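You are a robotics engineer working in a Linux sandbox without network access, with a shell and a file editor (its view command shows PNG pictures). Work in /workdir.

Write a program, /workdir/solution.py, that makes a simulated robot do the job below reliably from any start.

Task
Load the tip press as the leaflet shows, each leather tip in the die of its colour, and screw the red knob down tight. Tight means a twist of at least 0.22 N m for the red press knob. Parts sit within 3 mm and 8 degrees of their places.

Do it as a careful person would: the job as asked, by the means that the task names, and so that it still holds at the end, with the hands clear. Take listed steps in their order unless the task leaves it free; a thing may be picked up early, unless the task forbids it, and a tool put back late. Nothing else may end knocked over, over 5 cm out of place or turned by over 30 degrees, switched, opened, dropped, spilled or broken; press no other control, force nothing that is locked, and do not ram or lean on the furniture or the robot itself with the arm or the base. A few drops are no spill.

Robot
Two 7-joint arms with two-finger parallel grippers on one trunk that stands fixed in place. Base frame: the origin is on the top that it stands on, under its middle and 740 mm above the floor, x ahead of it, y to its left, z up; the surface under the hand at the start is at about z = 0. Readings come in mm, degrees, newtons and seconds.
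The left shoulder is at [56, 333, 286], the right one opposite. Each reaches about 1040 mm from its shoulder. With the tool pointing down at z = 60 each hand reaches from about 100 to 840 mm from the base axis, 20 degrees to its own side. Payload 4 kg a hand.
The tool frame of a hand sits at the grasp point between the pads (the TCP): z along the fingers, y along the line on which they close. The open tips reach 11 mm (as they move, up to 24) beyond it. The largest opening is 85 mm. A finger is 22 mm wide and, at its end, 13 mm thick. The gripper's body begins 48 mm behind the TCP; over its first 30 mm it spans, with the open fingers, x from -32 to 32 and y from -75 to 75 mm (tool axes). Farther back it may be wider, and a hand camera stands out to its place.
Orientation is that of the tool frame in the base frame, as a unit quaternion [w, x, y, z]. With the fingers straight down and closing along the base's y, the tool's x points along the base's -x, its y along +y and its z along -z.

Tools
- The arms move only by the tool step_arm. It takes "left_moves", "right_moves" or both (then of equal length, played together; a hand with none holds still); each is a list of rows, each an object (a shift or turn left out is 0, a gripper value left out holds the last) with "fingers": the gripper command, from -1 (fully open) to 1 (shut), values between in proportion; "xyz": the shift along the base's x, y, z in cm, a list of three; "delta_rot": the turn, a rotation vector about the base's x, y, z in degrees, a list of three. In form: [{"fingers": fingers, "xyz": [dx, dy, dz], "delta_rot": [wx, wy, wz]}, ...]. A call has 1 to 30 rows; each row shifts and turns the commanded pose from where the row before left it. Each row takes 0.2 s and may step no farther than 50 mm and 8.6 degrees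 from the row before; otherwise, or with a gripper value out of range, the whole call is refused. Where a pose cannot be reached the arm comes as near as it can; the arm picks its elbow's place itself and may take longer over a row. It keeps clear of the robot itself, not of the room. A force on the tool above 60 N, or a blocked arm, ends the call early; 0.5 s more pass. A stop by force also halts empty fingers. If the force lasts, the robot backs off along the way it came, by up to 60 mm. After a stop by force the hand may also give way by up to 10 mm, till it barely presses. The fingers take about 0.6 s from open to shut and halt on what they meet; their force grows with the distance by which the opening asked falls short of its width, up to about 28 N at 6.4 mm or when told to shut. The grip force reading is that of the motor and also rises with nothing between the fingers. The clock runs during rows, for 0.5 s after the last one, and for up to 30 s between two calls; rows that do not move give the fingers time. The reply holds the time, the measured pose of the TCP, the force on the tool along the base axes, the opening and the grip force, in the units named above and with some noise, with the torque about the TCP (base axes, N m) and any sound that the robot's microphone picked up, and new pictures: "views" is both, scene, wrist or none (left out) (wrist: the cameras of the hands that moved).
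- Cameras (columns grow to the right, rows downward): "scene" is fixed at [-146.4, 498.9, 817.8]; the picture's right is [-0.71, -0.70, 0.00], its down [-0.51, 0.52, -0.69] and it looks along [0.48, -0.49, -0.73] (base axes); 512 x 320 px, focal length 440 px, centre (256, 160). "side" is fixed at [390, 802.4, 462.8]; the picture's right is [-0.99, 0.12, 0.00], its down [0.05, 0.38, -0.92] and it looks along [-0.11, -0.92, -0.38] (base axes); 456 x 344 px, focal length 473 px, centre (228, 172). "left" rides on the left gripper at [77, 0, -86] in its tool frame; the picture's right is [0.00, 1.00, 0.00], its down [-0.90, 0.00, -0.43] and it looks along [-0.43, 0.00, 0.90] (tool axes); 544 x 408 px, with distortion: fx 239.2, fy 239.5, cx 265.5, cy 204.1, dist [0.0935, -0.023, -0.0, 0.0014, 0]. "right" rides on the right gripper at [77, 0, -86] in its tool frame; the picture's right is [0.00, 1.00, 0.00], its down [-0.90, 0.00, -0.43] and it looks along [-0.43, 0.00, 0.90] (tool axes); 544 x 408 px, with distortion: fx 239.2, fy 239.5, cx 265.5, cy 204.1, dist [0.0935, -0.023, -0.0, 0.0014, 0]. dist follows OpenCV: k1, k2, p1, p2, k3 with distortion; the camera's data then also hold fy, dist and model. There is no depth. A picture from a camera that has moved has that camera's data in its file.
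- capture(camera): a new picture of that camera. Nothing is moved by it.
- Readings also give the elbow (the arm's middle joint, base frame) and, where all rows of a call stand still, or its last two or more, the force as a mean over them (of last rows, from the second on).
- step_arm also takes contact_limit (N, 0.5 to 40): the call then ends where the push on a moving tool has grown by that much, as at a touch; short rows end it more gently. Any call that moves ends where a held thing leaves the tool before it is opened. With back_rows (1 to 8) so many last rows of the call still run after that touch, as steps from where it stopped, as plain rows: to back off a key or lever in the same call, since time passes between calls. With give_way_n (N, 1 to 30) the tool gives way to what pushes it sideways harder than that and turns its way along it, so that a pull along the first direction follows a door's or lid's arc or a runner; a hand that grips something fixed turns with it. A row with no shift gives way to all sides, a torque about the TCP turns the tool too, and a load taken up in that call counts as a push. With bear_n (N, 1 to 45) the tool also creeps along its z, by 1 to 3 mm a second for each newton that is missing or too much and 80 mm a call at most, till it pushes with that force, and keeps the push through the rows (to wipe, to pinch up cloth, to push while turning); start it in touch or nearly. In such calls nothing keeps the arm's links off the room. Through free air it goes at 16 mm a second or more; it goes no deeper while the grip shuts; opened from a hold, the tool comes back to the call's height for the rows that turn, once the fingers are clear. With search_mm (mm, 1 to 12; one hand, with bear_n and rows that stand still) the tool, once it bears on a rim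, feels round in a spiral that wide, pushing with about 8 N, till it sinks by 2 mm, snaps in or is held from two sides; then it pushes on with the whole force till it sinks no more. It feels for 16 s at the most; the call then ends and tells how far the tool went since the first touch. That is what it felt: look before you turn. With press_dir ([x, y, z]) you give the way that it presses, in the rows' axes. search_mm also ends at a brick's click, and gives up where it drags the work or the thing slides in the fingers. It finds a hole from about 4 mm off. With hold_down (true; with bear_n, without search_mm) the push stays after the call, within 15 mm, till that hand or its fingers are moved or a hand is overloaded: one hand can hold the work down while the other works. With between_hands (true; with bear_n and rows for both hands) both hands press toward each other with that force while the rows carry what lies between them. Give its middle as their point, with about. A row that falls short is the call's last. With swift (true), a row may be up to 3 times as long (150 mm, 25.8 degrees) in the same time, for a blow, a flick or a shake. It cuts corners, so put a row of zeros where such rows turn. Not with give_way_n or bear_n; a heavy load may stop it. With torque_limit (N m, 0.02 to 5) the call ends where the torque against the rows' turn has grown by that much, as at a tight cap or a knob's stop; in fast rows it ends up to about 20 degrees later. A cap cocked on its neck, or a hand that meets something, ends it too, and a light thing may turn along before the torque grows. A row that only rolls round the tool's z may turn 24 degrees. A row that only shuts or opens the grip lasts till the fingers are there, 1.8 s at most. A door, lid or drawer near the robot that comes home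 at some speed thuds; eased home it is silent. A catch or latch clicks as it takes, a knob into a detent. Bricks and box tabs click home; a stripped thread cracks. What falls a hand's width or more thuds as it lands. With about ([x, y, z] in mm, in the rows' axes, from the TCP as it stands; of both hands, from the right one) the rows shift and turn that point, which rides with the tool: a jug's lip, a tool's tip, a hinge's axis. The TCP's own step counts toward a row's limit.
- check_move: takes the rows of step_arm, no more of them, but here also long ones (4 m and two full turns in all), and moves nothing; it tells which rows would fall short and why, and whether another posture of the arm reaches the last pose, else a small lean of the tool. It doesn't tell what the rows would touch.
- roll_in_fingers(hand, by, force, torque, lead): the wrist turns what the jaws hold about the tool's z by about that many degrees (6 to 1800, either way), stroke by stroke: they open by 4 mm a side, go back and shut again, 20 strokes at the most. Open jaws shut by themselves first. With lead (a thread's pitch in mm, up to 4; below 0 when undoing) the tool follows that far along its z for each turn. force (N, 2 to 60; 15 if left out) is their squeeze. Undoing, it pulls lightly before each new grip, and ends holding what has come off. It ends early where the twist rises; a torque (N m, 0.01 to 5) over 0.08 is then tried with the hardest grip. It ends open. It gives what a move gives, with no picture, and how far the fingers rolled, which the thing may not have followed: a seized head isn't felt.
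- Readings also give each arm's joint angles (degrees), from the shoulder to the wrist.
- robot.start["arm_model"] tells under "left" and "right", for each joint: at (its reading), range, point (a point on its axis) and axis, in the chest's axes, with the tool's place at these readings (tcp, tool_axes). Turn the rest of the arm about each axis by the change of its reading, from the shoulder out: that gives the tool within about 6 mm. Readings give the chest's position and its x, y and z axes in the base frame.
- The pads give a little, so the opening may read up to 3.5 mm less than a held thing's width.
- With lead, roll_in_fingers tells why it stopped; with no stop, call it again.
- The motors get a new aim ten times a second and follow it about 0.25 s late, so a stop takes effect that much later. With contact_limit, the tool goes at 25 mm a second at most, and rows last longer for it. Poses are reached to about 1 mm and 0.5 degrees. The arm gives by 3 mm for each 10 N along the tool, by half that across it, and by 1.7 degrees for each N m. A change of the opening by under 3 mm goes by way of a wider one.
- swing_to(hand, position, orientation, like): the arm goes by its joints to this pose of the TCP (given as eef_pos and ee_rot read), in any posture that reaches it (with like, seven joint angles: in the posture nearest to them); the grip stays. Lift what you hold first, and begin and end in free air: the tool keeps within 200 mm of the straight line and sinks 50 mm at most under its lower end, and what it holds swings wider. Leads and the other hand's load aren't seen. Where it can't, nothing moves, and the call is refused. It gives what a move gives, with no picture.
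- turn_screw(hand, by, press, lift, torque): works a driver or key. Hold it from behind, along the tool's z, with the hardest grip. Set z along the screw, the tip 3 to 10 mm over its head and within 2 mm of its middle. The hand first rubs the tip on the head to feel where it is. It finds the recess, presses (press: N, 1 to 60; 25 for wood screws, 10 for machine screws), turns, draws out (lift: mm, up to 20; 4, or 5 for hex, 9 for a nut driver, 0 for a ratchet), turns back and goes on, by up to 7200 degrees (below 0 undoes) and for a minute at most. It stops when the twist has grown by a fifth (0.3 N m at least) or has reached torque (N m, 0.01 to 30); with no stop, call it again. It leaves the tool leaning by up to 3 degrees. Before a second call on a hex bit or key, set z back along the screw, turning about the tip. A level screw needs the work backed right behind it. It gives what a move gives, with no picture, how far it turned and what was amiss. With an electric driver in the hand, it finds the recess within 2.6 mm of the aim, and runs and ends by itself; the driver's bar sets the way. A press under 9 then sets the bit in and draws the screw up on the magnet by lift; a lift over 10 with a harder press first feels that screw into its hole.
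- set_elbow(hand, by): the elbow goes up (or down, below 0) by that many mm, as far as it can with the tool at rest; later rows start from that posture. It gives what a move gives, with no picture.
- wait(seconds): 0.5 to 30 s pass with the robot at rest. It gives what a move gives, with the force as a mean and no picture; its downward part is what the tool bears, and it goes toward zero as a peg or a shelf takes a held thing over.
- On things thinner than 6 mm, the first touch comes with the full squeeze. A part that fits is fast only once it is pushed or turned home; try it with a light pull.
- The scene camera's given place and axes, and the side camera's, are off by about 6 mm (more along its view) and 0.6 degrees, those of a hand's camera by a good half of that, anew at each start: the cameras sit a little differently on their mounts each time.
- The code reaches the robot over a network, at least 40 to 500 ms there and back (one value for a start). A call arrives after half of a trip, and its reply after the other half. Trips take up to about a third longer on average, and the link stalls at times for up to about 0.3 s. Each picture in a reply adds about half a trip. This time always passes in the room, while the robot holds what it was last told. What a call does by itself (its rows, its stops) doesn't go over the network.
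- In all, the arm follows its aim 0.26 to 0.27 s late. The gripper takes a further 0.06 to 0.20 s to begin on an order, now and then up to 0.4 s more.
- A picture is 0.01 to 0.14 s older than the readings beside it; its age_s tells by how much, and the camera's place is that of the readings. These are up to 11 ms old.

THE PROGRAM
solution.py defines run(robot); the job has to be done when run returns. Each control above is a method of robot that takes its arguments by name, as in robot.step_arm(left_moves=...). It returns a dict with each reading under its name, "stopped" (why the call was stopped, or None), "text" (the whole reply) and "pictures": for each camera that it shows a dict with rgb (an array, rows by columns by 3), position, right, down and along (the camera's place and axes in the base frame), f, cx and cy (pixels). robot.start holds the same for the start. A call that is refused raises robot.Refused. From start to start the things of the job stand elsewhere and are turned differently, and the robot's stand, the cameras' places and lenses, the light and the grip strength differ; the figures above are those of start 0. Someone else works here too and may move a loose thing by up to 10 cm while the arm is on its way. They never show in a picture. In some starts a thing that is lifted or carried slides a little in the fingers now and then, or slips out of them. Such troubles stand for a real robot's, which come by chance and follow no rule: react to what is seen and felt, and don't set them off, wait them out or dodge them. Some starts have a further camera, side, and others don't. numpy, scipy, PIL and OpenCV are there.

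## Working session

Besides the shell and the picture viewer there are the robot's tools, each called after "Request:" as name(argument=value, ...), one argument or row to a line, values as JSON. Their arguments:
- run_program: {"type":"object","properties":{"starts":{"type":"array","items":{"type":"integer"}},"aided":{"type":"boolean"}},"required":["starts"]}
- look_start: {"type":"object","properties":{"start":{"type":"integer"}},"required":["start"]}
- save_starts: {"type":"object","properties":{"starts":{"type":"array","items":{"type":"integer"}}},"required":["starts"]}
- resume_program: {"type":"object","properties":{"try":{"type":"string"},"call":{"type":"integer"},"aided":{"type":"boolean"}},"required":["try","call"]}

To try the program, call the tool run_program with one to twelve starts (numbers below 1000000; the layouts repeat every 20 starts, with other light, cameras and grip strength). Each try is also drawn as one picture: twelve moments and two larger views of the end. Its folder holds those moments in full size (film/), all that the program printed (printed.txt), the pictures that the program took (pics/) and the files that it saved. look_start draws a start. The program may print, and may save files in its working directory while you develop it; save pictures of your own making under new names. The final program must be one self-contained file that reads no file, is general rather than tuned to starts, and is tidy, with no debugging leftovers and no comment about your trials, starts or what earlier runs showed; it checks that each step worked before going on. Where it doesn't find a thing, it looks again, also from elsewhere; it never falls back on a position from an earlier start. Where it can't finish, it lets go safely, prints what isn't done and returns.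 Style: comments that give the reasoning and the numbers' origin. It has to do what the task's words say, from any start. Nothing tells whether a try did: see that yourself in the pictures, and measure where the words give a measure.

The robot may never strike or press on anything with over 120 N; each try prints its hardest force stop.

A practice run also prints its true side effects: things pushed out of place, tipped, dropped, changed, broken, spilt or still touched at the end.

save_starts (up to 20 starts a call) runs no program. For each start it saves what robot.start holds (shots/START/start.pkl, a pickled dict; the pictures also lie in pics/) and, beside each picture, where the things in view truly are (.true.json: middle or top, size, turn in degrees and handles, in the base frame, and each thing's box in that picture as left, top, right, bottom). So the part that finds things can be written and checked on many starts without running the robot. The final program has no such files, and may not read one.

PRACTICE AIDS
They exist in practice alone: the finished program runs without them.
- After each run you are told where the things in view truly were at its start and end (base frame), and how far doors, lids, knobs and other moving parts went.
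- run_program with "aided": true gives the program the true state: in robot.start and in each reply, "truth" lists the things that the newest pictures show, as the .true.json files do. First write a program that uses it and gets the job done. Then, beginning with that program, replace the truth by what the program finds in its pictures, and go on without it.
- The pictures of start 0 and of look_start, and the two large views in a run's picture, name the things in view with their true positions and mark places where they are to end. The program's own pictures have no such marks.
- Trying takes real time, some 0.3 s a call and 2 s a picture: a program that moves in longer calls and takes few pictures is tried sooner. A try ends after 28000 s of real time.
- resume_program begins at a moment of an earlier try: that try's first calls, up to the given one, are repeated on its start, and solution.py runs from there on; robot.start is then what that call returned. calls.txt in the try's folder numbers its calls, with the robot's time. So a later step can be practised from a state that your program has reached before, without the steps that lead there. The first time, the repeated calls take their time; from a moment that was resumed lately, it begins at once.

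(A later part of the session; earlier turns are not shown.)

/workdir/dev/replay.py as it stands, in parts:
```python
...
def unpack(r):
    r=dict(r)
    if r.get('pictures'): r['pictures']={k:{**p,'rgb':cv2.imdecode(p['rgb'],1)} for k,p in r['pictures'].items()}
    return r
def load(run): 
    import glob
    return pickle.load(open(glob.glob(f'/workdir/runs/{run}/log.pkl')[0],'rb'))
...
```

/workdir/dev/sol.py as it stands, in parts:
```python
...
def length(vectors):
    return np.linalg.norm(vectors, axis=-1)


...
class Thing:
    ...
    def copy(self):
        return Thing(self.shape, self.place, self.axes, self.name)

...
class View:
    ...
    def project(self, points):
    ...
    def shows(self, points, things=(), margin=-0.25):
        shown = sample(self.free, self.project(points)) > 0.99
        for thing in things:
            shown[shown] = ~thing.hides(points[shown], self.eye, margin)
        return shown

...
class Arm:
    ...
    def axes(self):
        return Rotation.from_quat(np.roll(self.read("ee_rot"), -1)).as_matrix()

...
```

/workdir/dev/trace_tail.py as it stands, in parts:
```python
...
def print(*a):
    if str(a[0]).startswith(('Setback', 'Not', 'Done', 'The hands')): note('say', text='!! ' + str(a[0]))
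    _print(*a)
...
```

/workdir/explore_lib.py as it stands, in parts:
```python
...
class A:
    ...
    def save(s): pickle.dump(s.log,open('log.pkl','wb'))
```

```bash
cd /workdir; sed -n 1,290p src/60_job.py
```

```text
# ---------------------------------------------------------------------------------------------
# The job
# ---------------------------------------------------------------------------------------------

# Tool places (for the left hand; mirrored for the right) and leans that overlook the table from
# above the stud's height and short of the leaflet.
SURVEY = [((357, 250, 230), 0), ((357, 50, 230), 0), ((263, 60, 210), 25), ((263, 230, 210), 25)]
ATTEMPTS = 24  # for each step; setting a part aside to grip it anew and checking a seat count too
AWKWARD = 7.0  # what it is worth, in the planner's costs, not to have to set a part aside first
TOUCH = 3.0  # N: well over the force reading's noise, and under the 7 N that slide the base
HOVER = 14.0  # the last look is taken from this high over a mouth
FUNNEL = 3.0  # the mouths are chamfered by this much: a part sinks 1 mm less for each mm it is off
RIM_FELT = 1.6  # a die's rim is felt about this much higher than the pictures put it
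PUSHES = 10  # to find a mouth's middle
TORQUE = 0.3  # N m: the 0.22 asked for, with a margin for the reading's noise
PITCH = 1.25  # of an M8 thread
FINGER_ENDS = Thing(TIP, finger_reach(0) * UP, tool_axes(0.0))  # a gauge that ends level with the shut fingers


class Job:
    def __init__(self, robot):
        readings = dict(robot.start)
        self.arms = [Arm(robot, side, readings) for side in ("left", "right")]
        self.scene = Scene()
        self.planner = GraspPlanner(self.scene)
        self.seats = []
        self.unchecked = []  # seats that may have gained or lost their part since they were last looked at
        self.dropped_over = []  # places where a part has left the fingers
        self.missed = []  # places where a part was seen but could not be taken, once for each time
        self.base_known = self.tight = False

    # ---- getting about

    def unfold(self):
        """Bring both hands to rest, the outer one first, and their elbows up."""
        arms = sorted(self.arms, key=lambda arm: -arm.sign * arm.place[1])
        for arm in arms:
            arm.line(arm.place + [-40, 0, max(0, 340 - arm.place[2])], arm.axes, 30)
        for arm in arms:
            arm.line(*arm.rest_pose, 40)
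            arm.swing(*arm.rest_pose)

    def rest(self, arm):
        place, axes = arm.rest_pose
        if length(arm.place - place) > 20:
            self.planner.travel(arm, place, axes)
        if abs(arm.read("joint angles")[2]) > 15:
            arm.swing(place, axes)

    def travel(self, arm, place, axes):
        """Move one hand, with the other out of the way."""
        for other in self.arms:
            if other is not arm:
                self.rest(other)
        self.planner.travel(arm, place, axes)

    # ---- looking

    def look_at(self, target, distance, arms=None, **options):
        arm, place, axes = self.planner.viewpoint(arms or self.arms, target, distance, **options)
        self.travel(arm, place, axes)
        return arm, self.look_round(arm)

    @staticmethod
    def look_round(arm):
        """A picture of the room, with as little of the hand in the way as can be."""
        if arm.opening < 80 and not arm.held:
            arm.grip(85)
        view = arm.look()
        if arm.held:
            view.blank(arm.holding().world(1.2 * arm.held.shape.bounds))
        return view

    def look_twice(self, target, but=None):
        """Two views from different sides; the first is from high enough to allow for surprises."""
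        arm, first = self.look_at(target, 220, but=but)
        return [first, self.look_at(target, 175, [arm], leans=(-15, 0, 15), earlier=[first], but=but)[1]]

    def overview(self):
        views = []
        for arm, (place, lean) in itertools.product(self.arms, SURVEY):
            self.travel(arm, np.multiply(place, [1.0, arm.sign, 1.0]), tool_axes(arm.sign * 5.0, lean))
            views.append(self.look_round(arm))
        for arm in self.arms:
            arm.mount.balance([view for view in views if view.mount is arm.mount])
        return views

    def circle_base(self, arm):
        """Views of the base from all round; turning about two axes shows how the camera is mounted."""
        views = []
        for lean, distance in ((0, 250), (-20, 230), (20, 250), (-20, 260), (0, 210)):
            target = self.scene.base.world(DIE_TOP * UP)
            views.append(self.look_at(target, distance, [arm], leans=(lean, lean / 2),
                                      earlier=views, but=self.scene.base)[1])
        return views

    def survey(self):
        """Find everything, and measure the base and the cameras' mounts together."""
        scene = self.scene
        views = self.overview()
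        scene.base = None
        scene.find_fixtures(views)
        if not (scene.base and scene.leaflet):
            raise Setback("the base and the leaflet were not both seen")
        close = [view for arm in self.arms[::-1] for view in self.circle_base(arm)]
        things = [thing for thing in (scene.base, scene.board) if thing]
        fit(things, views + close, [LOOSE, FLAT][:len(things)], (10, 8, 6, 4, 3, 2, 1.5, 1.5),
            [scene.stand, scene.leaflet, *scene.fitted()], calibrate=True)
        if scene.base.support < SUPPORTED:
            raise Setback("the base could not be measured")
        fit([scene.leaflet], views + close, [FLAT], others=things)
        self.seats = self.seats or scene.seats(close)
        scene.find_parts(views + close)
        self.base_known = True

    def follow_base(self, views, others=()):
        """Take up how far the base has slid, if it is still about where it was."""
        base = self.scene.base.copy()
        fit([base], views, [FLAT], (5, 3, 2, 1.5), [*self.scene.things(self.scene.base), *others])
        if base.support < 0.35:
            self.base_known = False
            raise Setback("the base is not where it was")
        self.scene.base.place, self.scene.base.axes = base.place, base.axes

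    def examine(self, place, name):
        """Look closely at a place; gives the part of that name that lies there, if one does."""
        views = self.look_twice(place)
        # Wide enough to show where a part went that was moved by 100 mm.
        self.scene.find_parts(views, (place[:2], (135, 135)))
        there = [part for part in self.scene.loose if length((part.middle - place)[:2]) < 30]
        self.scene.loose = [part for part in self.scene.loose
                            if part not in there or part.support > SUPPORTED or part.name != name]
        return next((part for part in there if part.name == name and part.support > SUPPORTED), None)

    def searches(self, name):
        """Ever wider searches for a part that is not where it was thought to be; yields after each."""
        while self.dropped_over:
            self.examine(self.dropped_over.pop(), None)
        yield
        self.scene.find_parts(self.overview())
        yield
        seat = next(seat for seat in self.seats if seat.name == name and seat not in self.scene.filled)
        if seat.shape is TIP and any(self.clear_mouth(die, name) for die in self.seats[:len(DIES)]):
            yield
        elif self.seated(seat):
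            self.scene.filled.append(seat)
            raise Setback(f"the {name} has fallen into its seat")
        places = table_grid(150.0, (340, 75), (300, 525)).reshape(-1, 3)
        for place in sorted(places, key=lambda place: length(place - self.scene.base.place)):
            if min(self.scene.leaflet.distance(place), self.scene.stand.distance(place)) > 10:
                self.examine(place, None)
                yield

    def misses(self, part):
        return sum(length(part.middle - place) < 8 for place in self.missed)

    def locate(self, name):
        """A loose part of this name, seen from close by just now."""
        for _ in self.searches(name):
            for _ in range(5):
                named = [part for part in self.scene.loose if part.name == name and self.misses(part) < 2]
                if not named:
                    break
                # The surest goes first, or one on the press, where it is in the way. That has to be
                # beyond doubt, since the dies, the stud and their shadows can feign a part.
                likeliest = max(named, key=lambda part: part.support + (
                    part.support > SUPPORTED + 0.1 and self.scene.base.distance(part.middle) < 25))
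                part = self.examine(likeliest.middle, name)
                if part:
                    return part
        self.missed.clear()
        raise Setback(f"no {name} can be found that a hand could take", ATTEMPTS // 3)

    def measure_held(self, arm, view):
        """Fit the held part to the picture: first as it was gripped, then as if it had slid."""
        if not arm.has_part():
            raise Setback(f"the {arm.held.name} has left the fingers")
        spin = 10 if arm.held.shape is KNOB else 0.3
        firm, slid = arm.holding(), arm.holding()
        fit([firm], [view], [[3, 2, 0.1, 0.3, 0.5, spin]], (4, 3, 2, 1.5), frame=arm.axes)
        fit([slid], [view], [[6, 1, 0.1, 0.3, 0.5, spin]], (12, 9, 6, 4, 3, 2, 1.5), frame=arm.axes)
        part = slid if slid.support > firm.support + 0.15 else firm
        if part.support > 0.3:
            arm.held.place, arm.held.axes = (part.place - arm.place) @ arm.axes, arm.axes.T @ part.axes
        return part

    # ---- handling

    @staticmethod
    def move(arm, place, axes, step=15.0, **options):
        stopped = arm.line(place, axes, step, **options)
        if stopped:
            raise Setback(f"the {arm.side} hand was stopped: {stopped}")

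    def reach_round(self, arm, place, axes, way_in):
        """Bring the open fingers round a part; the last 30 mm, the parts' height, by feel.

        Each stretch starts from the measured pose, which takes out what the joints' friction left."""
        self.move(arm, place + 30 * way_in, axes)
        for height, step in ((7, 4), (3, 2)):
            self.move(arm, place + height * way_in, axes, step, contact_limit=TOUCH + 1)
        arm.settle(place, axes, within=0.7, contact_limit=TOUCH + 1)

    def reach_seat(self, arm, seat, gauge, yaw, height, opening):
        """Bring the open fingers to where they would hold the gauge that high over a seat's mouth."""
        base = self.scene.base
        arm.grip(opening)
        self.travel(arm, *seat_pose(base, seat, gauge, yaw, (height + APPROACH) * UP))
        self.follow_base([arm.look()])
        self.reach_round(arm, *seat_pose(base, seat, gauge, yaw, height * UP), base.axis)

    def clear_mouth(self, seat, name):
        """Set aside the tip that may have fallen on this die; gives whether there was one.

        It would stick on edge, half above the rim, which is too little to fit edges to. So the fingers
        shut 1 mm over the rim, in two directions: from most they turn it and catch it by its faces."""
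        base = self.scene.base
        height, opening = RIM_FELT + 1, 24.0
        places, axes = seat_pose(base, seat, FINGER_ENDS, YAWS, height * UP)
        costs = np.array([self.planner.costs(arm, places, axes, opening, 1.0, APPROACH * base.axis)
                          for arm in self.arms])
        pairs = np.add.outer(costs.min(0), costs.min(0)) + 12 * np.cos(np.radians(np.subtract.outer(YAWS, YAWS))) ** 2
        for i in np.unravel_index(np.argmin(pairs), pairs.shape) if np.isfinite(pairs.min()) else ():
            arm = self.arms[np.argmin(costs[:, i])]
            self.reach_seat(arm, seat, FINGER_ENDS, YAWS[i], height, opening)
            arm.grip(0)
            if arm.opening > TIP.height - 3.5:
                arm.held, arm.held_width = Thing.around(TIP, FINGER_ENDS.place + UP, turn(90 * X), name), arm.opening
            else:
                arm.grip(opening)
            self.move(arm, arm.place + APPROACH * base.axis, arm.axes, 5)
            if arm.held:
                self.set_aside(arm, 0)
                return True
        return False

    def pick(self, part, grasp):
        arm = grasp.arm
        place, axes = grasp.pose(part)
        arm.grip(grasp.opening)
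        self.travel(arm, place + APPROACH * UP, axes)
        fit([part], [arm.look()], [FLAT], (5, 3, 2, 1.5), self.scene.things(part))
        if part.seen > 30 and part.support < 0.35:
            raise Setback(f"the {part.name} is no longer where it was")
        place, axes = grasp.pose(part)
        self.reach_round(arm, place, axes, UP)
        arm.grip(0)
        arm.held_width = grasp.width
        if not arm.has_part():
            width = arm.opening
            arm.grip(grasp.opening)
            self.missed.append(part.middle)
            raise Setback(f"the fingers shut to {width:.1f} mm, not on a {part.name}")
        self.scene.loose.remove(part)
        # Shutting centres the part along y; along x and z it stays where it lay.
        arm.held = grasp.held
        arm.held.place += (place - arm.place) @ axes * [1, 0, 1]
        self.move(arm, place + APPROACH * UP, axes, 10)

    def let_go(self, arm, way_out):
        part = arm.holding()
        arm.grip(arm.opening + SPARE / 2 + 1)
        arm.held = None
        self.scene.loose.insert(0, part)
        place = arm.place + way_out
        # The robot stops once if it notices only now that the part is gone.
        if arm.line(place, arm.axes, 10):
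            self.move(arm, place, arm.axes, 10)

    def set_aside(self, arm, lean):
        """Put the held part down on free ground."""
        self.measure_held(arm, arm.look())
        place, axes = self.planner.free_pose(self.arms, arm, lean)
        self.travel(arm, place + APPROACH * UP, axes)
        arm.line(place + 8 * UP, axes, 4, contact_limit=TOUCH)
        arm.line(place - 1.5 * UP, axes, 1, contact_limit=TOUCH)
        if not arm.has_part():
            raise Setback(f"the {arm.held.name} has left the fingers")
        self.let_go(arm, APPROACH * UP)

    def insert(self, arm, seat):
        """Take the held part into its seat's mouth, and let it go there."""
        base = self.scene.base
        costs = self.planner.seat_costs(arm, seat, arm.held, arm.held_width)
        if not np.isfinite(costs.min()):
            raise Setback(f"the {seat.name} cannot be seated as it is held")

        def pose(offset):
            return seat_pose(base, seat, arm.held, YAWS[np.argmin(costs)], offset)
```

```bash
cd /workdir; sed -n 290,560p src/60_job.py; cat src/70_run.py
```

```text
        def feel(start, reach):
            """Let the part down till it touches, and bear on it till it sinks no more; gives where it is then."""
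            arm.settle(*pose(start), within=0.4, contact_limit=TOUCH)
            # Empty fingers must not go down: they would press a tip that has just fallen into the die on edge.
            touched = arm.has_part() and arm.line(*pose(start - reach * UP), 1, contact_limit=TOUCH)
            for _ in range(8 if touched and arm.has_part() else 0):
                before = arm.place
                arm.rows([{"xyz": [0, 0, 0]}] * 6, bear_n=TOUCH + 1, press_dir=(-base.axis).tolist())
                if not 1 < (before - arm.place) @ base.axis < 40 or not arm.has_part():
                    break
            if not arm.has_part():
                raise Setback(f"the {seat.name} has left the fingers")
            if not touched:
                # The base is gone, or a part that should lie underneath is missing.
                self.doubt(self.scene.filled)
                self.move(arm, *pose(APPROACH * UP), 10)
                raise Setback(f"the {seat.name} met nothing where it should rest")
            return base.local(arm.holding().place) - seat.mouth

        # Part and mouth are measured in the same picture, so the camera's errors cancel.
        self.travel(arm, *pose(APPROACH * UP))
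        beside = 8 * unit(seat.mouth * [1, 1, 0] + 1e-3 * X)
        for offset in (HOVER * UP, HOVER * UP + beside):
            view = arm.look()
            self.follow_base([view], [self.measure_held(arm, view)])
            self.move(arm, *pose(offset), 4, contact_limit=TOUCH + 1)
        # Pictures give heights to 2 mm only, too coarse to tell a part in the mouth from one on the
        # rim, which would wedge when let go. So the rim's height is felt first.
        rim = feel(beside + 9 * UP, 15)[2]
        spots = table_grid(0.25, (0, 0), (6, 6)).reshape(-1, 3)
        misfit = 2 * np.log1p(length(spots) ** 2)  # of each spot, as the mouth's true middle
        for _ in range(PUSHES):
            self.move(arm, arm.place + 3 * base.axis, arm.axes)
            at = feel(spots[np.argmin(misfit)] + (rim + 2) * UP, seat.depth + 6)
            depth = rim - at[2]
            if depth > min(seat.depth - 2, FUNNEL + 1):
                self.scene.filled.append(seat)
                self.doubt([seat])
                return self.let_go(arm, (depth + APPROACH) * base.axis)
            # The depth tells how far off the middle is, and the funnel's side pushes toward it.
            off, push = spots - at * [1, 1, 0], arm.read("mean force") @ base.axes
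            misfit += (np.minimum((np.maximum(FUNNEL - length(off), 0) - depth) ** 2 / 0.2, 6)
                       - (depth > 0.5) * unit(off) @ push)
            self.move(arm, arm.place + depth * base.axis, arm.axes)
        raise Setback(f"the {seat.name} does not go in")

    def tip_in_die(self, seat):
        """Look straight into a die: an empty one shows its steel floor."""
        base = self.scene.base
        views = [self.look_at(base.world(seat.mouth), 190, leans=(27, 15), but=base)[1]]
        self.follow_base(views)
        around = heading(np.arange(0, 360, 15.0))
        floor = colours_of(base.world(seat.place + np.vstack([2 * around, 4 * around])), views, [base])
        rim = colours_of(base.world(seat.mouth + 10 * around), views, [base])
        if not len(floor) or not len(rim):
            raise Setback(f"the die for the {seat.name} cannot be seen into")
        # In ln G, leather is 0.2 to 0.6 darker than its die's rim, and steel 0.4 to 0.8 brighter.
        return f"{colour_name(floor)} tip" == seat.name and np.median(floor[:, 0]) < np.median(rim[:, 0]) + 0.2

    def seated(self, seat):
        """Look whether the seat has its part."""
        scene = self.scene
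        meant = seat.part(scene.base)
        scene.loose = [part for part in scene.loose if length((part.middle - meant.middle)[:2]) > 8]
        if seat.shape is TIP:
            return self.tip_in_die(seat)
        views = self.look_twice(meant.middle + meant.shape.height / 2 * UP, but=scene.base)
        self.follow_base(views, [meant])
        meant = seat.part(scene.base)
        # The part may have stuck anywhere between the mouth and the seat.
        rises = np.arange(0, seat.mouth[2] - seat.place[2] + 1, 4)
        guesses = [Thing(seat.shape, meant.place + rise * meant.axis, meant.axes @ turn(spin * UP), seat.name)
                   for rise in rises for spin in ((0, 15, 30) if seat.shape is KNOB else (0,))]
        part = best_fit(guesses, views, LOOSE, scene.things())
        off = meant.local(part.place)
        highest = seat.mouth[2] - seat.place[2] - seat.depth + 4
        if part.support < SUPPORTED:
            return False
        # The die or the stud sets its place exactly; the limits only allow for the fit's errors.
        in_place = length(off[:2]) < 6 and -4 < off[2] < highest and angle_between(part.axis, meant.axis) < 14
        # An empty die's rings bear out up to 0.53 of a plunger's edges, a plunger in it 0.67 or more.
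        if in_place and (seat.shape is not PLUNGER or part.support > 0.6):
            return True
        scene.loose.insert(0, part)
        return False

    def doubt(self, seats):
        """Have the seats looked at again, but for those whose part lies under another."""
        for seat in seats:
            top = self.scene.base.world(seat.place + (seat.shape.height + 2) * UP)
            if seat not in self.unchecked and all(part.distance(top) > 0 for part in self.scene.fitted()):
                self.unchecked.append(seat)

    def check(self, seat):
        filled = self.scene.filled
        expected = seat in filled
        if expected:
            filled.remove(seat)
        seated = self.seated(seat)
        self.unchecked.remove(seat)
        if seated:
            filled.append(seat)
        elif expected:
            raise Setback(f"the {seat.name} is not in its seat")

    def rake(self, part):
        """Draw a part out from between the dies, by the friction of the shut fingers on its top."""
        base = self.scene.base
        self.scene.loose.remove(part)
        self.missed.append(part.middle)
        self.dropped_over.append(part.middle)
        points, at = base.local(part.world(part.shape.points)), base.local(part.middle) * [1, 1, 0]
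        way = 48 * unit(at) - at  # 48 mm from the stud it is clear of the dies and still on the base
        top = max(points[points[:, 2] > points[:, 2].max() - 1], key=way.dot)
        # The dies leave the fingers more room farther out; 8 mm beyond the top, 3 mm of them are still on it.
        options = []
        for arm, beyond in itertools.product(self.arms, (-4, 0, 4, 8)):
            spot = Seat(part.name, part.shape, top + beyond * unit(way), top[2], 0)
            costs = sum(self.planner.costs(arm, *seat_pose(base, spot, FINGER_ENDS, YAWS, share * way),
                                           0, 1.0, APPROACH * base.axis) for share in (0, 1))
            options.append((costs.min() + beyond / 6, arm, spot, YAWS[np.argmin(costs)]))
        cost, arm, spot, yaw = min(options, key=lambda option: option[0])
        if not np.isfinite(cost):
            raise Setback(f"no finger can get at the {part.name} between the dies")
        self.reach_seat(arm, spot, FINGER_ENDS, yaw, RIM_FELT + 1, 0)
        rows = [{"xyz": [0, 0, 0]}] * 8 + [{"xyz": (base.axes @ way / 10 / 20).tolist()}] * 20
        arm.rows(rows, bear_n=TOUCH, press_dir=(-base.axis).tolist())
        self.move(arm, arm.place + APPROACH * base.axis, arm.axes, 10)

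    def free(self, part):
        """For a part that is hemmed in: set aside a loose neighbour, or else the part itself by a snug grasp."""
        neighbours = [other for other in self.scene.loose if other is not part and other.distance(part.middle) < 45]
        for other, snug in itertools.product([*neighbours, part], (False, True)):
            aside = self.planner.grasp(self.arms, other, snug=snug)
            if aside:
                self.pick(other, aside)
                return self.set_aside(aside.arm, aside.lean)
        self.missed.append(part.middle)
        raise Setback(f"no hand can grip the {part.name} at {np.round(part.middle)}")

    def fill(self, seat):
        """One attempt at a seat: take its part there or, if it lies badly, set it aside more upright."""
        part = self.locate(seat.name)
        at = self.scene.base.local(part.middle)
        between_dies = length(at[:2]) < 38 and at[2] < DIE_TOP + 5 and length((at - DIES)[:, :2]).min() > 12
        if between_dies and self.misses(part):
            return self.rake(part)
        grasp = tilt_cost(part.shape, angle_between(part.axis, UP)) < 3.5 and self.planner.grasp(self.arms, part, seat)
        if not grasp or grasp.cost > AWKWARD:
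            aside = self.planner.grasp(self.arms, part)
            if aside and (not grasp or aside.cost + AWKWARD < grasp.cost):
                self.pick(part, aside)
                return self.set_aside(aside.arm, aside.lean)
        if not grasp:
            return self.free(part)
        self.pick(part, grasp)
        self.insert(grasp.arm, seat)

    def measure_knob(self, views):
        """The knob on the stud, and how far it is above its seat."""
        seat, base = self.seats[-1], self.scene.base
        meant = seat.part(base)
        guesses = [Thing(KNOB, meant.place + rise * meant.axis, meant.axes @ turn(spin * UP), "knob")
                   for rise in (0, 4, 8) for spin in (0, 15, 30)]
        knob = best_fit(guesses, views, LOOSE, [thing for thing in self.scene.things() if thing.shape is not KNOB])
        if knob.support < SUPPORTED:
            self.scene.filled.remove(seat)
            raise Setback("the knob is not on the stud")
        return knob, meant.local(knob.place)[2]

    def tighten(self):
        """One attempt at screwing the knob down; gives whether it is tight."""
        base, seat = self.scene.base, self.seats[-1]
        views = self.look_twice(base.world(seat.place + KNOB.height * UP), but=base)
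        self.follow_base(views)
        rise = self.measure_knob(views)[1]
        pinch = PINCHES[KNOB][0]
        gauge = Thing(KNOB, (finger_reach(pinch.width) + 8) * UP, tool_axes(0.0))
        height = seat.place[2] + rise - seat.mouth[2]
        # A stroke turns the hand by up to 150 degrees, so it needs room all round.
        options = []
        for arm in self.arms:
            places, axes = seat_pose(base, seat, gauge, YAWS, height * UP)
            costs = np.minimum(self.planner.costs(arm, places, axes, 60, 2.0, APPROACH * base.axis), 99)
            middling = np.abs(arm.kinematics.solve(places, axes)[0][:, 6]) / 60
            options += [(cost, arm, yaw) for cost, yaw in zip(costs + middling + np.percentile(costs, 75), YAWS)]
        cost, arm, yaw = min(options, key=lambda option: option[0])
        if cost > 99:
            raise Setback("no hand has room to turn the knob")
        self.reach_seat(arm, seat, gauge, yaw, height, pinch.width + 20)
        # 8 mm of thread take six turns; twelve allow for slip.
        for _ in range(6):
            stopped = arm.call("roll_in_fingers", hand=arm.side, by=720, force=15, torque=TORQUE, lead=PITCH)
            if stopped:
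                break
        self.move(arm, arm.place + APPROACH * base.axis, arm.axes, 10)
        views = self.look_twice(base.world(seat.place + KNOB.height * UP), but=base)
        self.follow_base(views)
        rise = self.measure_knob(views)[1]
        if "torque asked for" not in (stopped or "") or rise > 2:
            raise Setback(f"the knob stands {rise:.1f} mm above the plate; turning ended with: {stopped}")
        return True

    # ---- the whole job

    def recover(self):
        """After a setback: back off, find the base if it is lost, and empty the hands."""
        for arm in self.arms:
            if arm.place[2] < 170:
                arm.line(arm.place + 30 * UP, arm.axes, 10, contact_limit=15)
            if arm.held:
                arm.grip(0)
            if arm.held and not arm.has_part():
                under = arm.holding().middle * [1, 1, 0]
                self.dropped_over.append(under + (self.scene.ground(under)[0] + 5) * UP)
                if self.scene.base.distance(under) < 60:  # it may have knocked others out, or fallen into a seat
                    self.doubt([seat for seat in self.seats if seat.shape is not TIP
                                and (seat in self.scene.filled or seat.name == arm.held.name)])
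                arm.held = None
        if not self.base_known:
            self.survey()
        for arm in self.arms:
            if arm.held:
                self.set_aside(arm, min(range(-45, 46, 15),
                                        key=lambda lean: -(tool_axes(0.0, lean) @ arm.held.axis)[2]))

    def work(self):
        """Do the next open step till all are done, or till one has used up its attempts."""
        self.unfold()
        attempts, upset = {}, False
        while not self.tight:
            seat = next((seat for seat in self.seats if seat not in self.scene.filled), None)
            attempts[seat] = attempts.get(seat, 0) + 1
            if attempts[seat] > ATTEMPTS:
                return
            try:
                if upset:
                    self.recover()
                    upset = False
                if not self.base_known:
                    self.survey()
                elif self.unchecked:
                    self.check(self.unchecked[0])
                elif seat:
                    self.fill(seat)
                elif self.seats and len(self.scene.filled) == len(self.seats):
                    self.tight = self.tighten()
            except Setback as setback:
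                print(f"Setback: {setback}.")
                attempts[seat] += setback.attempts - 1
                # Whatever the cause, the next attempt should not come to the very same poses.
                self.planner.failed += [(arm, arm.place, arm.axes) for arm in self.arms]
                upset = True

    def finish(self):
        """Put down what is held, take the hands clear and say how things stand."""
        try:
            if not self.tight and self.seats:
                self.base_known = True
                self.recover()
            for arm in self.arms:
                self.rest(arm)
        except Setback as setback:
            print(f"The hands could not be cleared: {setback}.")
        missing = [seat.name for seat in self.seats if seat not in self.scene.filled] if self.seats else ["all parts"]
        print("Done: the press is loaded and its knob is tight." if self.tight else
              f"Not done: {', '.join(missing) or 'nothing'} still to be put in, and the knob is not tight.")


def run(robot):
    job = Job(robot)
    try:
        job.work()
    except Setback as setback:
        print(f"Setback: {setback}.")
    job.finish()
```

```bash
cd /workdir; cp dev/good_030.py solution.py; for f in ed.py rp.py jb.py show.py calls.py data6.py t35.py sab_tail.py log_tail.py trace_tail.py viz.py replay.py; do echo "=== $f"; cat dev/$f; done; ls runs | tail -20; du -sh runs
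```

```text
=== ed.py
def sub(path, *pairs):
    s=open(path).read()
    for a,b in pairs:
        assert s.count(a)==1,(path,a[:60],s.count(a))
        s=s.replace(a,b)
    open(path,'w').write(s)
def cut(path,a,b):
    s=open(path).read(); i=s.index(a); return s[i:s.index(b,i)]
=== rp.py
"""replay RUN with its own solution up to the first Setback containing TEXT; pickles the job -> /tmp/job.pkl"""
import sys,pickle,importlib.util
import replay
run,text=sys.argv[1:3]; nth=int(sys.argv[3]) if len(sys.argv)>3 else 1
src=open(f'/workdir/runs/{run}/solution.py').read().split('# ---- dev only')[0]
import types
m=types.ModuleType('sol'); sys.modules['sol']=m; exec(compile(src,'solution','exec'),m.__dict__)
class Stop(BaseException): pass
def pr(s):
    global nth
    print(s[:150])
    if text in s:
        nth-=1
        if not nth: raise Stop()
m.print=pr
R=replay.Robot(run); J=m.Job(R)
try: J.work()
except Stop: pass
except replay.End as e: print(e)
for a in J.arms: a.robot=None; a.readings.pop('pictures',None)
pickle.dump(J,open(f'/tmp/job_{run}.pkl','wb')); print('call',R.i)
=== jb.py
from viz import *
import sol,sys
np.set_printoptions(precision=1,suppress=True,linewidth=200)
SH={'tip':TIP,'plunger':PLUNGER,'plate':PLATE,'knob':KNOB,'base':BASE,'board':BOARD,'leaflet':LEAFLET,'':STAND}
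def job(run):
    J=pickle.load(open(f'/tmp/job_{run}.pkl','rb')); S=J.scene
    for t in [*S.fixtures(),*S.loose,*J.seats,*[a.held for a in J.arms if a.held]]: t.shape=SH[t.name.split(' ')[-1]]
    for a in J.arms: a.can_follow=lambda *x: True
    return J
=== show.py
import sys,pickle
L=pickle.load(open(f'/workdir/runs/{sys.argv[1]}/log.pkl','rb')); i=0
for n,k,r in L:
    if n=='note':
        if k['tag']=='say': print(i,k['text'])
    elif n!='start': i+=1
=== calls.py
import sys,pickle,numpy as np
np.set_printoptions(precision=1,suppress=True,linewidth=200)
L=[e for e in pickle.load(open(f'/workdir/runs/{sys.argv[1]}/log.pkl','rb')) if e[0]!='note']
a,b=int(sys.argv[2]),int(sys.argv[3]); full=len(sys.argv)>4
for i in range(a,b+1):
    n,k,r=L[i]
    if n=='step_arm':
        h='left' if 'left_moves' in k else 'right'; rows=k[h+'_moves']; s=np.sum([x.get('xyz',[0,0,0]) for x in rows],0)*10
        print(i,h[0],len(rows),'rows',s,*[round(42.5*(1-x['fingers']),1) for x in rows if 'fingers' in x][:1],{q[:4]:v for q,v in k.items() if 'moves' not in q and q!='press_dir'} or '','t',r.get('t'),'pos',np.array(r[h+'_eef_pos']),'F',np.array(r[h+'_ft_force']),'w',r[h+'_gripper_width'],'J',np.round(r[h+'_joint angles']).astype(int),(r.get('stopped') or '')[(0 if full else 30):200 if full else 60])
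        if full and sys.argv[4]=='2': print('   ',r['text'][:900])
    else: print(i,n,{q:v for q,v in k.items() if q not in('like','orientation')},r.get('t'),(r.get('stopped') or '')[:200])
=== data6.py
from viz import *
import replay,sys
np.set_printoptions(precision=1,suppress=True,linewidth=200)
SH={'tip':TIP,'plunger':PLUNGER,'plate':PLATE,'knob':KNOB,'base':BASE,'board':BOARD,'leaflet':LEAFLET,'':STAND}
def load(run,a=0,b=9999):
    L=replay.load(run); sv=[e for e in L if e[0]=='note' and e[1]['tag']=='survey'][0][1]
    M={h:Mount() for h in('left','right')}
    for h,m in zip(M,sv['mounts']): M[h].error,M[h].grey,M[h].wood=m
    S=Scene()
    for n,p,ax,_ in sv['things'][1:]:
        t=Thing(SH[n.split(' ')[-1]],p,ax,n)
        if n in('base','board','leaflet'): setattr(S,n,t)
        else: S.loose.append(t)
    V=[]; rd={}
    for i,(n,k,r) in enumerate(e for e in L if e[0]!='note'):
        if n=='capture':
            if a<=i<=b:
                h=k['camera']; v=View(replay.unpack(r)['pictures'][h],M[h],np.array(rd[h+'_eef_pos']),Rq(rd[h+'_ee_rot']),rd[h+'_gripper_width']); v.i=i; V.append(v)
        else: rd.update(r)
    return S,V
=== t35.py
"""close-ups of a place in RUN: t35 RUN x y z half first last"""
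from viz import *
import replay,sys
L=[e for e in replay.load(sys.argv[1])]; p=np.array(sys.argv[2:5],float); half=float(sys.argv[5]); a,b=int(sys.argv[6]),int(sys.argv[7])
sv=[e for e in L if e[0]=='note' and e[1]['tag']=='survey'][0][1]
M={h:Mount() for h in('left','right')}
for h,m in zip(M,sv['mounts']): M[h].error,M[h].grey,M[h].wood=m
V=[]; rd={}
for i,(n,k,r) in enumerate(e for e in L if e[0]!='note'):
    if n=='capture':
        if a<=i<=b:
            h=k['camera']; v=View(replay.unpack(r)['pictures'][h],M[h],np.array(rd[h+'_eef_pos']),Rq(rd[h+'_ee_rot']),rd[h+'_gripper_width']); v.i=i; V.append(v)
    else: rd.update(r)
V=[v for v in V if v.shows(p[None])[0]]; V.sort(key=lambda v:length(v.eye-p)); U=[]
for v in V:
    if all(length(v.eye-u.eye)>45 for u in U): U.append(v)
U=sorted(U[:8],key=lambda v:v.i); print([(u.i,np.round(u.eye).tolist()) for u in U])
save([np.uint8(255*(draw(v,[],p,half,size=250)/255.)**.7) for v in U],4)
=== sab_tail.py

# ---- dev sabotage: drop parts on the press to practise the recovery
import random
PLAN = SAB
_ins2 = Job.insert
_done = set()
def ins2(J, arm, seat):
    k = J.seats.index(seat); rng = random.Random(int(J.scene.base.place[0] * 1000) + k)
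    if k in PLAN and k not in _done:
        _done.add(k); mode = PLAN[k]; base = J.scene.base
        to = J.seats[rng.randrange(3)] if mode == 'rim' else seat
        off = {'rim': lambda: rng.uniform(3.5, 6.5) * heading(rng.uniform(0, 360)) + 6 * UP,
               'gap': lambda: -seat.mouth * [1, 1, 0] + rng.uniform(13, 24) * heading(30 + 120 * rng.randrange(3) + rng.uniform(-8, 8)) + (6 if seat.shape is TIP else 45) * UP,
               'plate': lambda: rng.uniform(8, 30) * heading(rng.uniform(0, 360)) + 12 * UP,
               'top': lambda: -seat.mouth * [1, 1, 0] + rng.uniform(15, 45) * heading(rng.uniform(0, 360)) + (100 - seat.mouth[2]) * UP}[mode]()
        costs = J.planner.seat_costs(arm, to, arm.held, arm.held_width)
        if mode == 'gap': costs = np.minimum(J.planner.costs(arm, *seat_pose(base, to, arm.held, YAWS, off), arm.held_width + 9, -3.0, APPROACH * base.axis), 50) + np.minimum(costs, 50) / 100
        yaw = YAWS[np.argmin(costs)]
        J.travel(arm, *seat_pose(base, to, arm.held, yaw, off + 40 * UP))
        v = arm.look(); J.follow_base([v], [J.measure_held(arm, v)])
        arm.line(*seat_pose(base, to, arm.held, yaw, off), 4, contact_limit=3)
        say('SABOTAGE', seat.name, mode, 'over', to.name, base.local(arm.holding().place))
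        arm.grip(arm.opening + 9); arm.line(arm.place + 30 * UP, arm.axes)
        raise Setback('sabotage')
    return _ins2(J, arm, seat)
Job.insert = ins2
_wrap(Job, 'clear_mouth', lambda r, J, s, n: say('clear_mouth', s.name, r))
_wrap(Job, 'rake', lambda r, J, p: say('raked', p.name, J.scene.base.local(p.middle)))
_fill = Job.fill
def fill2(J, seat):
    if J.seats.index(seat) > max(PLAN): raise SystemExit
    return _fill(J, seat)
Job.fill = fill2
_run2 = run
def run(robot):
    try: _run2(robot)
    except SystemExit: print('recovered from all')
=== log_tail.py

# ---- dev only
import pickle, time, traceback
np.set_printoptions(precision=1, suppress=True, linewidth=200)
LOG = []
class Proxy:
    def __init__(s, robot):
        s.r = robot; s.start = robot.start; s.Refused = robot.Refused
        LOG.append(('start', {}, s.pack(robot.start)))
    def pack(s, r):
        r = dict(r)
        if r.get('pictures'):
            r['pictures'] = {k: {**p, 'rgb': cv2.imencode('.png', p['rgb'])[1]} for k, p in r['pictures'].items()}
        return r
    def __getattr__(s, name):
        def call(**k):
            try: r = getattr(s.r, name)(**k)
            except s.Refused as e:
                LOG.append((name, k, {'refused': str(e)})); raise
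            LOG.append((name, k, s.pack(r))); return r
        return call
def note(tag, **k): LOG.append(('note', {'tag': tag, **k}, {}))
def logged(fn, robot):
    try: fn(Proxy(robot))
    except Exception: print(traceback.format_exc()[-1500:])
    finally: pickle.dump(LOG, open('log.pkl', 'wb'))
=== trace_tail.py

# ---- dev tracing
VERBOSE = 1
def _wrap(cls, name, after):
    fn = getattr(cls, name)
    def w(*a, **k):
        r = fn(*a, **k); after(r, *a, **k); return r
    setattr(cls, name, w)
def _tp(t): return (t.name, t.place.copy(), t.axes.copy(), t.support)
def say(*a):
    note('say', text=' '.join(map(str, a)))
    if VERBOSE: print(*a)
def quiet(*a): note('say', text=' '.join(map(str, a)))
_wrap(Job, 'survey', lambda r, J: (note('survey', mounts=[(a.mount.error.copy(), a.mount.grey, a.mount.wood) for a in J.arms], things=[_tp(t) for t in J.scene.things()]),
    quiet('survey base', J.scene.base.middle, round(J.scene.base.support, 2), [p.name for p in J.scene.loose])))
_wrap(Job, 'locate', lambda r, J, n: quiet('located', n, r.middle, 'tilt', round(angle_between(r.axis, UP)), round(r.support, 2)))
_wrap(Job, 'pick', lambda r, J, p, g: quiet('picked', g.arm.side, 'held', g.held.place, 'lam', round(angle_between(g.held.axis, -UP)), 'w', g.arm.opening, 'sup', round(p.support, 2)))
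_mh = Job.measure_held
def mh(J, arm, view):
    before = _tp(arm.held); r = _mh(J, arm, view)
    note('held', before=before, after=_tp(arm.held), base=_tp(J.scene.base), filled=len(J.scene.filled))
    quiet('  held shift', arm.held.place - before[1], 'turn', turn_vector(arm.held.axes @ before[2].T), round(r.support, 2)); return r
Job.measure_held = mh
_fb = Job.follow_base
def fb(J, views, others=()):
    b = J.scene.base.copy(); _fb(J, views, others); c = J.scene.base.copy(); rate(c, views, [*J.scene.things(J.scene.base), *others])
    quiet('  base shift', c.place - b.place, round(turn_vector(c.axes @ b.axes.T)[2], 2), round(c.support, 2))
Job.follow_base = fb
_CUR = {}
_ins = Job.insert
def ins(J, arm, seat):
    _CUR.update(J=J, seat=seat); return _ins(J, arm, seat)
Job.insert = ins
_rw = Arm.rows
def rw(arm, rows, **o):
    r = _rw(arm, rows, **o)
    if r and 'passed' in r: say('HARD', r[:120])
    if 'bear_n' in o and arm.held:
        b = _CUR['J'].scene.base; at = b.local(arm.holding().place) - _CUR['seat'].mouth; T = b.axes.T @ arm.axes * [1, 1, -1]
        note('feel', at=at @ T, F=arm.read('mean force') @ b.axes @ T, name=_CUR['seat'].name, side=arm.side)
        quiet('  feel (tool xy)', at @ T, 'F', arm.read('mean force') @ b.axes @ T, r or '')
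    return r
Arm.rows = rw
_wrap(Job, 'seated', lambda r, J, s: (note('seated', seat=J.seats.index(s), base=_tp(J.scene.base), result=r), quiet('seated', s.name, r, 't', J.arms[0].readings['t'])))
_wrap(Job, 'set_aside', lambda r, J, a, l: say('set aside', J.scene.loose[0].name, J.scene.loose[0].middle, 'lean', l, 'tilt', round(angle_between(J.scene.loose[0].axis, UP))))
_wrap(Job, 'measure_knob', lambda r, J, v: quiet('knob rise', round(r[1], 1), round(r[0].support, 2)))
_run, _print = run, print
def print(*a):
    if str(a[0]).startswith(('Setback', 'Not', 'Done', 'The hands')): note('say', text='!! ' + str(a[0]))
    _print(*a)
def run(robot): logged(_run, robot)
=== viz.py
from sol import *
import pickle
def Rq(q): return Rotation.from_quat([q[1],q[2],q[3],q[0]]).as_matrix()
def mkviews(replies,mounts=None):
    mounts={} if mounts is None else mounts; V=[]
    for r in replies:
        for h,p in r['pictures'].items():
            if h not in('left','right'): continue
            if h not in mounts: mounts[h]=Mount()
            V.append(View(p,mounts[h],np.array(r[h+'_eef_pos']),Rq(r[h+'_ee_rot']),r[h+'_gripper_width']))
    for m in mounts.values():
        if not m.wood.any(): m.balance([v for v in V if v.mount is m])
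    return V
def tile(ims,cols):
    ims=list(ims)
    while len(ims)%cols: ims.append(0*ims[0])
    return np.vstack([np.hstack(ims[i:i+cols]) for i in range(0,len(ims),cols)])
def draw(v,things,at=None,half=None,size=272,others=(),mask=False):
    rgb=v.picture['rgb'].copy()
    if mask: rgb[v.free==0,2]=np.minimum(255,rgb[v.free==0,2].astype(int)+70)
    if at is None: c0=np.zeros(2); sc=1; im=rgb
    else:
        c=v.project(np.array(at,float)); h=max(4,int(half*v.focal[0]/length(at-v.eye))); c=np.clip(np.round(c),-50,600); c0=c-h; sc=size/(2*h)
        im=cv2.resize(cv2.getRectSubPix(rgb,(2*h,2*h),tuple((c-.5).tolist())),(size,size),interpolation=cv2.INTER_CUBIC)
    for t in things:
        P,_=t.edges(v.eye); P=P[v.shows(P,list(things)+list(others))]
        for u in v.project(P): cv2.circle(im,tuple(np.round((u-c0+.5)*sc-.5).astype(int).tolist()),1 if sc>3 else 0,(0,255,0),-1)
    return im
def save(ims,cols,f='/workdir/pics/a.png'): cv2.imwrite(f,tile(ims,cols)[...,::-1])
=== replay.py
"""Replay a logged try offline: Robot gives back the recorded replies in order."""
import pickle,cv2,numpy as np
class End(BaseException): pass
def unpack(r):
    r=dict(r)
    if r.get('pictures'): r['pictures']={k:{**p,'rgb':cv2.imdecode(p['rgb'],1)} for k,p in r['pictures'].items()}
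    return r
def load(run): 
    import glob
    return pickle.load(open(glob.glob(f'/workdir/runs/{run}/log.pkl')[0],'rb'))
class Robot:
    class Refused(Exception): pass
    def __init__(s,run):
        s.log=[e for e in load(run) if e[0]!='note']; s.start=unpack(s.log[0][2]); s.i=1
    def __getattr__(s,name):
        def call(**k):
            if s.i>=len(s.log): raise End('log ends')
            n,kk,r=s.log[s.i]
            if n!=name: raise End(f'diverged at {s.i}: {name} vs logged {n}')
            s.i+=1
            if 'refused' in r: raise s.Refused(r['refused'])
            return unpack(r)
        return call
030_start164
030_start166
030_start167
030_start168
030_start169
030_start170
030_start171
030_start172
030_start173
030_start174
031_start181
031_start183
031_start189
031_start193
032_start181
033_start201
033_start203
033_start209
033_start213
v019.py
3.0G	runs
```

```bash
cd /workdir; export PYTHONPATH=dev; python3 dev/show.py 033_start201 | tail -30 | cut -c1-220; ls runs/033_start201 runs/033_start201/film | head -40; tail -12 runs/033_start201/calls.txt | cut -c1-250
```

```text
1391   held shift [0.1 0.3 0. ] turn [0.  0.1 1.6] 0.51
1391   base shift [ 0.1  0.1 -0. ] -0.05 0.77
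1398   feel (tool xy) [-3.6  5.7 -1.9] F [1.4 0.1 3.5] 
1403   feel (tool xy) [ 0.3 -0.1 -3.6] F [0.5 0.5 3.3] 
1409   feel (tool xy) [ 0.8  0.5 -3.8] F [0.5 0.5 3.6] 
1417   feel (tool xy) [-0.9  0.6 -3.4] F [0.5 0.9 3.6] 
1425   feel (tool xy) [ 0.4  1.2 -3.5] F [0.6 0.6 3.6] 
1433   feel (tool xy) [ 1.   1.5 -3.8] F [0.6 0.7 3.6] 
1441   feel (tool xy) [ 1.   0.3 -4. ] F [0.7 0.1 3.7] 
1447   feel (tool xy) [ 2.1  0.1 -5.2] F [ 1.6 -1.1  2.8] 
1455   feel (tool xy) [  1.5  -0.5 -10.9] F [ 1.5 -1.8  1.7] 
1456   feel (tool xy) [  1.3  -0.5 -11.3] F [ 1.8 -1.7  3.5] 
1465   base shift [-0.4  0.3  0. ] -0.12 0.76
1465 seated knob False t 3155.6
1465 !! Setback: the knob is not in its seat.
1506   base shift [ 0.5 -2.   0. ] -0.04 0.75
1506 seated knob False t 3264.3
1671 !! Setback: no knob can be found that a hand could take.
1709   base shift [0.1 0.2 0. ] 0.0 0.75
1709 seated knob False t 3782.5
1740 located knob [269.2 -62.   85.5] tilt 90 0.45
1744 !! Setback: the knob is no longer where it was.
1792   base shift [-0.1  0.1  0. ] -0.03 0.73
1792 seated knob False t 4017.7
1967 !! Setback: no knob can be found that a hand could take.
2006   base shift [ 0.1 -0.   0. ] 0.09 0.71
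2006 seated knob False t 4539.7
2173 !! Setback: no knob can be found that a hand could take.
2176 !! The hands could not be cleared: the left hand did not get to [380. 560. 340.]: stopped in row 26 (left hand): the arm was blocked (hand on something outside); the commanded pose is now the measured one.
2176 !! Not done: knob still to be put in, and the knob is not tight.
runs/033_start201:
calls.txt
film
film.png
log.pkl
pics
printed.txt
solution.py

runs/033_start201/film:
00_0s.png
01_78s.png
02_227s.png
03_481s.png
04_967s.png
05_1326s.png
06_1634s.png
07_2243s.png
08_3076s.png
09_3802s.png
10_4443s.png
11_4966s.png
2165 4938.3 s check_move
2166 4942.1 s step_arm
2167 4942.1 s capture
2168 4944.6 s check_move
2169 4951.1 s step_arm
2170 4951.2 s capture
2171 4951.6 s check_move
2172 4958.2 s step_arm
2173 4958.2 s capture
2174 4960.4 s step_arm
2175 4960.6 s check_move
2176 4966.2 s step_arm
```

```bash
cd /workdir; export PYTHONPATH=dev; python3 - <<'E'
import pickle,glob,numpy as np
np.set_printoptions(precision=0,suppress=True,linewidth=200)
for f in sorted(glob.glob('shots/*/start.pkl'),key=lambda s:int(s.split('/')[1])):
    s=pickle.load(open(f,'rb')); P=s['pictures']
    print(f.split('/')[1], {k:np.array(p['position']) for k,p in P.items() if k in('scene','side')})
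E
```

```text
0 {'scene': array([-146.,  499.,  818.]), 'side': array([390., 802., 463.])}
1 {'scene': array([ -34., -191.,  952.]), 'side': array([ 71., 702., 413.])}
2 {'scene': array([-74., 456., 700.]), 'side': array([ 604., -746.,  433.])}
3 {'scene': array([-172.,  376.,  893.]), 'side': array([ 136., -852.,  357.])}
4 {'scene': array([-325.,  322.,  680.]), 'side': array([ 153., -880.,  456.])}
5 {'scene': array([388., 639., 830.]), 'side': array([-249., -363.,  914.])}
6 {'scene': array([ 523., -534.,  699.]), 'side': array([-199., 1024.,  462.])}
7 {'scene': array([ -83.,  -24., 1085.]), 'side': array([-361., -638.,  386.])}
8 {'scene': array([-268.,  424.,  663.]), 'side': array([349., 721., 322.])}
9 {'scene': array([ 351., -530.,  746.]), 'side': array([ -1., 695., 330.])}
10 {'scene': array([ 439., -718.,  669.]), 'side': array([138., 773., 389.])}
11 {'scene': array([ 424., -686.,  396.]), 'side': array([-452., -457.,  396.])}
12 {'scene': array([-83., 440., 808.]), 'side': array([-383., -472.,  435.])}
13 {'scene': array([303., 794., 477.]), 'side': array([  94., -723.,  477.])}
14 {'scene': array([360., 649., 756.]), 'side': array([ -85., -236., 1007.])}
15 {'scene': array([389., 607., 611.]), 'side': array([  82., -214.,  973.])}
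16 {'scene': array([235., 818., 712.]), 'side': array([ 140., -706.,  359.])}
17 {'scene': array([390., 679., 577.]), 'side': array([-501., 1320.,  471.])}
18 {'scene': array([-142., -308.,  930.]), 'side': array([ 476., -688.,  433.])}
19 {'scene': array([-233.,  316.,  836.]), 'side': array([ 226., -784.,  317.])}
```

```bash
cd /workdir; export PYTHONPATH=dev; python3 dev/calls.py 033_start201 2172 2176 2 | cut -c1-900; python3 - <<'E'
from data6 import *
L=[e for e in replay.load('033_start201') if e[0]!='note']
st=replay.unpack(L[0][2]); 
for k,p in st['pictures'].items(): print(k,p['position'],p['along'],p['rgb'].shape)
cam=np.array(st['pictures']['side']['position'])
S,V=load('033_start201',1500,2200)
U=[v for v in V if v.shows(cam[None])[0] and (cam-v.eye)@v.axes[:,2]>20]
print([(v.i,round(length(v.eye-cam))) for v in U])
ims=[cv2.resize(st['pictures']['scene']['rgb'],(544,408)),cv2.resize(st['pictures']['side']['rgb'],(544,408))]
for v in sorted(U,key=lambda v:length(v.eye-cam))[:2]:
    im=v.picture['rgb'].copy(); cv2.circle(im,tuple(np.round(v.project(cam)).astype(int).tolist()),6,(0,255,0),1); ims.append(im)
save(ims,2)
E
```

```text
2172 l 30 rows [-89.1  96.2  -6.6]  t 4958.2 pos [443.9 532.1 148.3] F [-0.2  0.  -0.1] w 85.0 J [-27  29  17 103 -28  56 -61] 
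    t: 4958.2
left_eef_pos: [443.9, 532.1, 148.3]
left_ee_rot: [0.113, 0.495, 0.859, -0.067]
left_ft_force: [-0.2, 0.0, -0.1]
left_mean force: [-0.15, -0.03, -0.03]
left_torque: [0.01, 0.01, -0.03]
left_gripper_width: 85.0
left_grip_force: 0.1
left_joint angles: [-26.7, 29.2, 16.9, 102.9, -28.1, 55.8, -60.8]
left_elbow: [244.2, 430.7, 653.0]
right_eef_pos: [379.7, -559.9, 340.5]
right_ee_rot: [-0.001, 0.708, 0.707, -0.001]
right_ft_force: [-0.1, -0.7, -0.4]
right_mean force: [-0.08, 0.05, -0.1]
right_torque: [0.02, 0.01, 0.01]
right_gripper_width: 85.2
right_grip_force: 0.1
right_joint angles: [-36.7, 11.5, -1.0, 87.4, 0.2, 81.2, 125.6]
right_elbow: [123.9, -384.3, 697.7]
left joints allow a turn about the tool's z of: [320.0, -150.0]
chest position: [-0.1, -0.2, 285.7]
chest axes: [[1.0, 0.0, 0.0], [0.0, 1.0, 0.0], [0.0, 0.0, 1.0]]
2173 capture {'camera': 'left'} None 
2174 l 5 rows [ 0.  0. 30.] {'cont': 15} t 4960.4 pos [443.1 531.6 178. ] F [0.3 0.  0.1] w 85.0 J [-26  26  18 101 -26  60 -63] 
    t: 4960.4
left_eef_pos: [443.1, 531.6, 178.0]
left_ee_rot: [0.113, 0.495, 0.859, -0.067]
left_ft_force: [0.3, 0.0, 0.1]
left_torque: [0.0, 0.02, 0.01]
left_gripper_width: 85.0
left_grip_force: 0.0
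left_joint angles: [-25.9, 26.5, 17.9, 100.8, -26.3, 60.1, -63.2]
left_elbow: [229.1, 416.9, 662.4]
right_eef_pos: [379.7, -559.9, 340.5]
right_ee_rot: [-0.001, 0.708, 0.707, -0.001]
right_ft_force: [0.3, 0.0, 0.1]
right_torque: [0.03, 0.03, 0.03]
right_gripper_width: 85.2
right_grip_force: 0.1
right_joint angles: [-36.7, 11.5, -1.0, 87.4, 0.2, 81.2, 125.6]
right_elbow: [123.9, -384.3, 697.7]
left joints allow a turn about the tool's z of: [320.0, -150.0]
chest position: [-0.1, -0.2, 285.7]
chest axes: [[1.0, 0.0, 0.0], [0.0, 1.0, 0.0], [0.0, 0.0, 1.0]]
2175 check_move {'left_moves': [{'xyz': [0.0, 0.0, 0.0], 'delta_rot': [0.0, 0.0, 0.0]}, {'xyz': [0.0, 0.0, 0.0], 'delta_rot': [0.0, 0.0, 0.0]}, {'xyz': [-0.1629942056527284, -0.010224172719881608, 0.8466187880626478], 'delta_rot': [1.6313530154147613, -2.355394000443444, -11.640314949173968]}, {'xyz': [-0.08304262586444792, 0.0038289464867943936, 0.38602433222977195], 'delta_rot': [0.741072386856954, -1.0517535937946263, -5.284526194841439]}, {'xyz': [-0.20168836457100384, 0.026666082762756105, 0.8519154748167892], 'delta_rot': [1.62551318121015, -2.264479945356438, -11.612263593083542]}, {'xyz': [-0.12069552488782734, 0.02490335671623143, 0.4662620702154186], 'delta_rot': [0.883810040591817, -1.2028132968970788, -6.326054427353426]}, {'xyz': [-0.10616961390295501, 0.02621269201540599, 0.38943530250807046], 'delta_rot': [0.7343005390279262, -0.9829320632382648, -5.26752645748592]}, {'xyz
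2176 l 30 rows [-44.8  18.8 125.6]  t 4966.2 pos [387.7 549.8 206.3] F [-1.   1.7 -1. ] w 85.0 J [-50  27  -4  95 -16  72  58] stopped in row 26 (left hand): the arm was blocked (hand on something outside); the commanded pose is now the measured one
    t: 4966.2
left_eef_pos: [387.7, 549.8, 206.3]
left_ee_rot: [0.188, 0.981, -0.041, 0.036]
left_ft_force: [-1.0, 1.7, -1.0]
left_torque: [-0.15, -0.12, 0.04]
left_gripper_width: 85.0
left_grip_force: 0.1
left_joint angles: [-50.2, 27.2, -4.1, 95.1, -16.2, 72.4, 58.0]
left_elbow: [179.6, 480.6, 660.4]
right_eef_pos: [379.6, -560.4, 340.0]
right_ee_rot: [0.0, 0.708, 0.707, 0.0]
right_ft_force: [0.4, 0.6, 0.0]
right_torque: [-0.02, 0.04, -0.03]
right_gripper_width: 85.2
right_grip_force: 0.1
right_joint angles: [-36.7, 11.5, -1.0, 87.4, 0.2, 81.2, 125.6]
right_elbow: [124.1, -386.7, 697.9]
left joints allow a turn about the tool's z of: [200.0, -280.0]
chest position: [0.0, -0.3, 285.7]
chest axes: [[1.0, -0.0005, 0.0], [0.0005, 1.0, -0.0001], [0.0, 0.0001, 1.0]]
stops so far: 1
stopped in row 26 (left hand): the arm was blocked (hand on something outside); the commanded pose is now the measuTraceback (most recent call last):
  File "<stdin>", line 1, in <module>
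  File "/workdir/dev/data6.py", line 1, in <module>
    from viz import *
  File "/workdir/dev/viz.py", line 1, in <module>
    from sol import *
  File "/workdir/dev/sol.py", line 12, in <module>
    import cv2
ModuleNotFoundError: No module named 'cv2'
```

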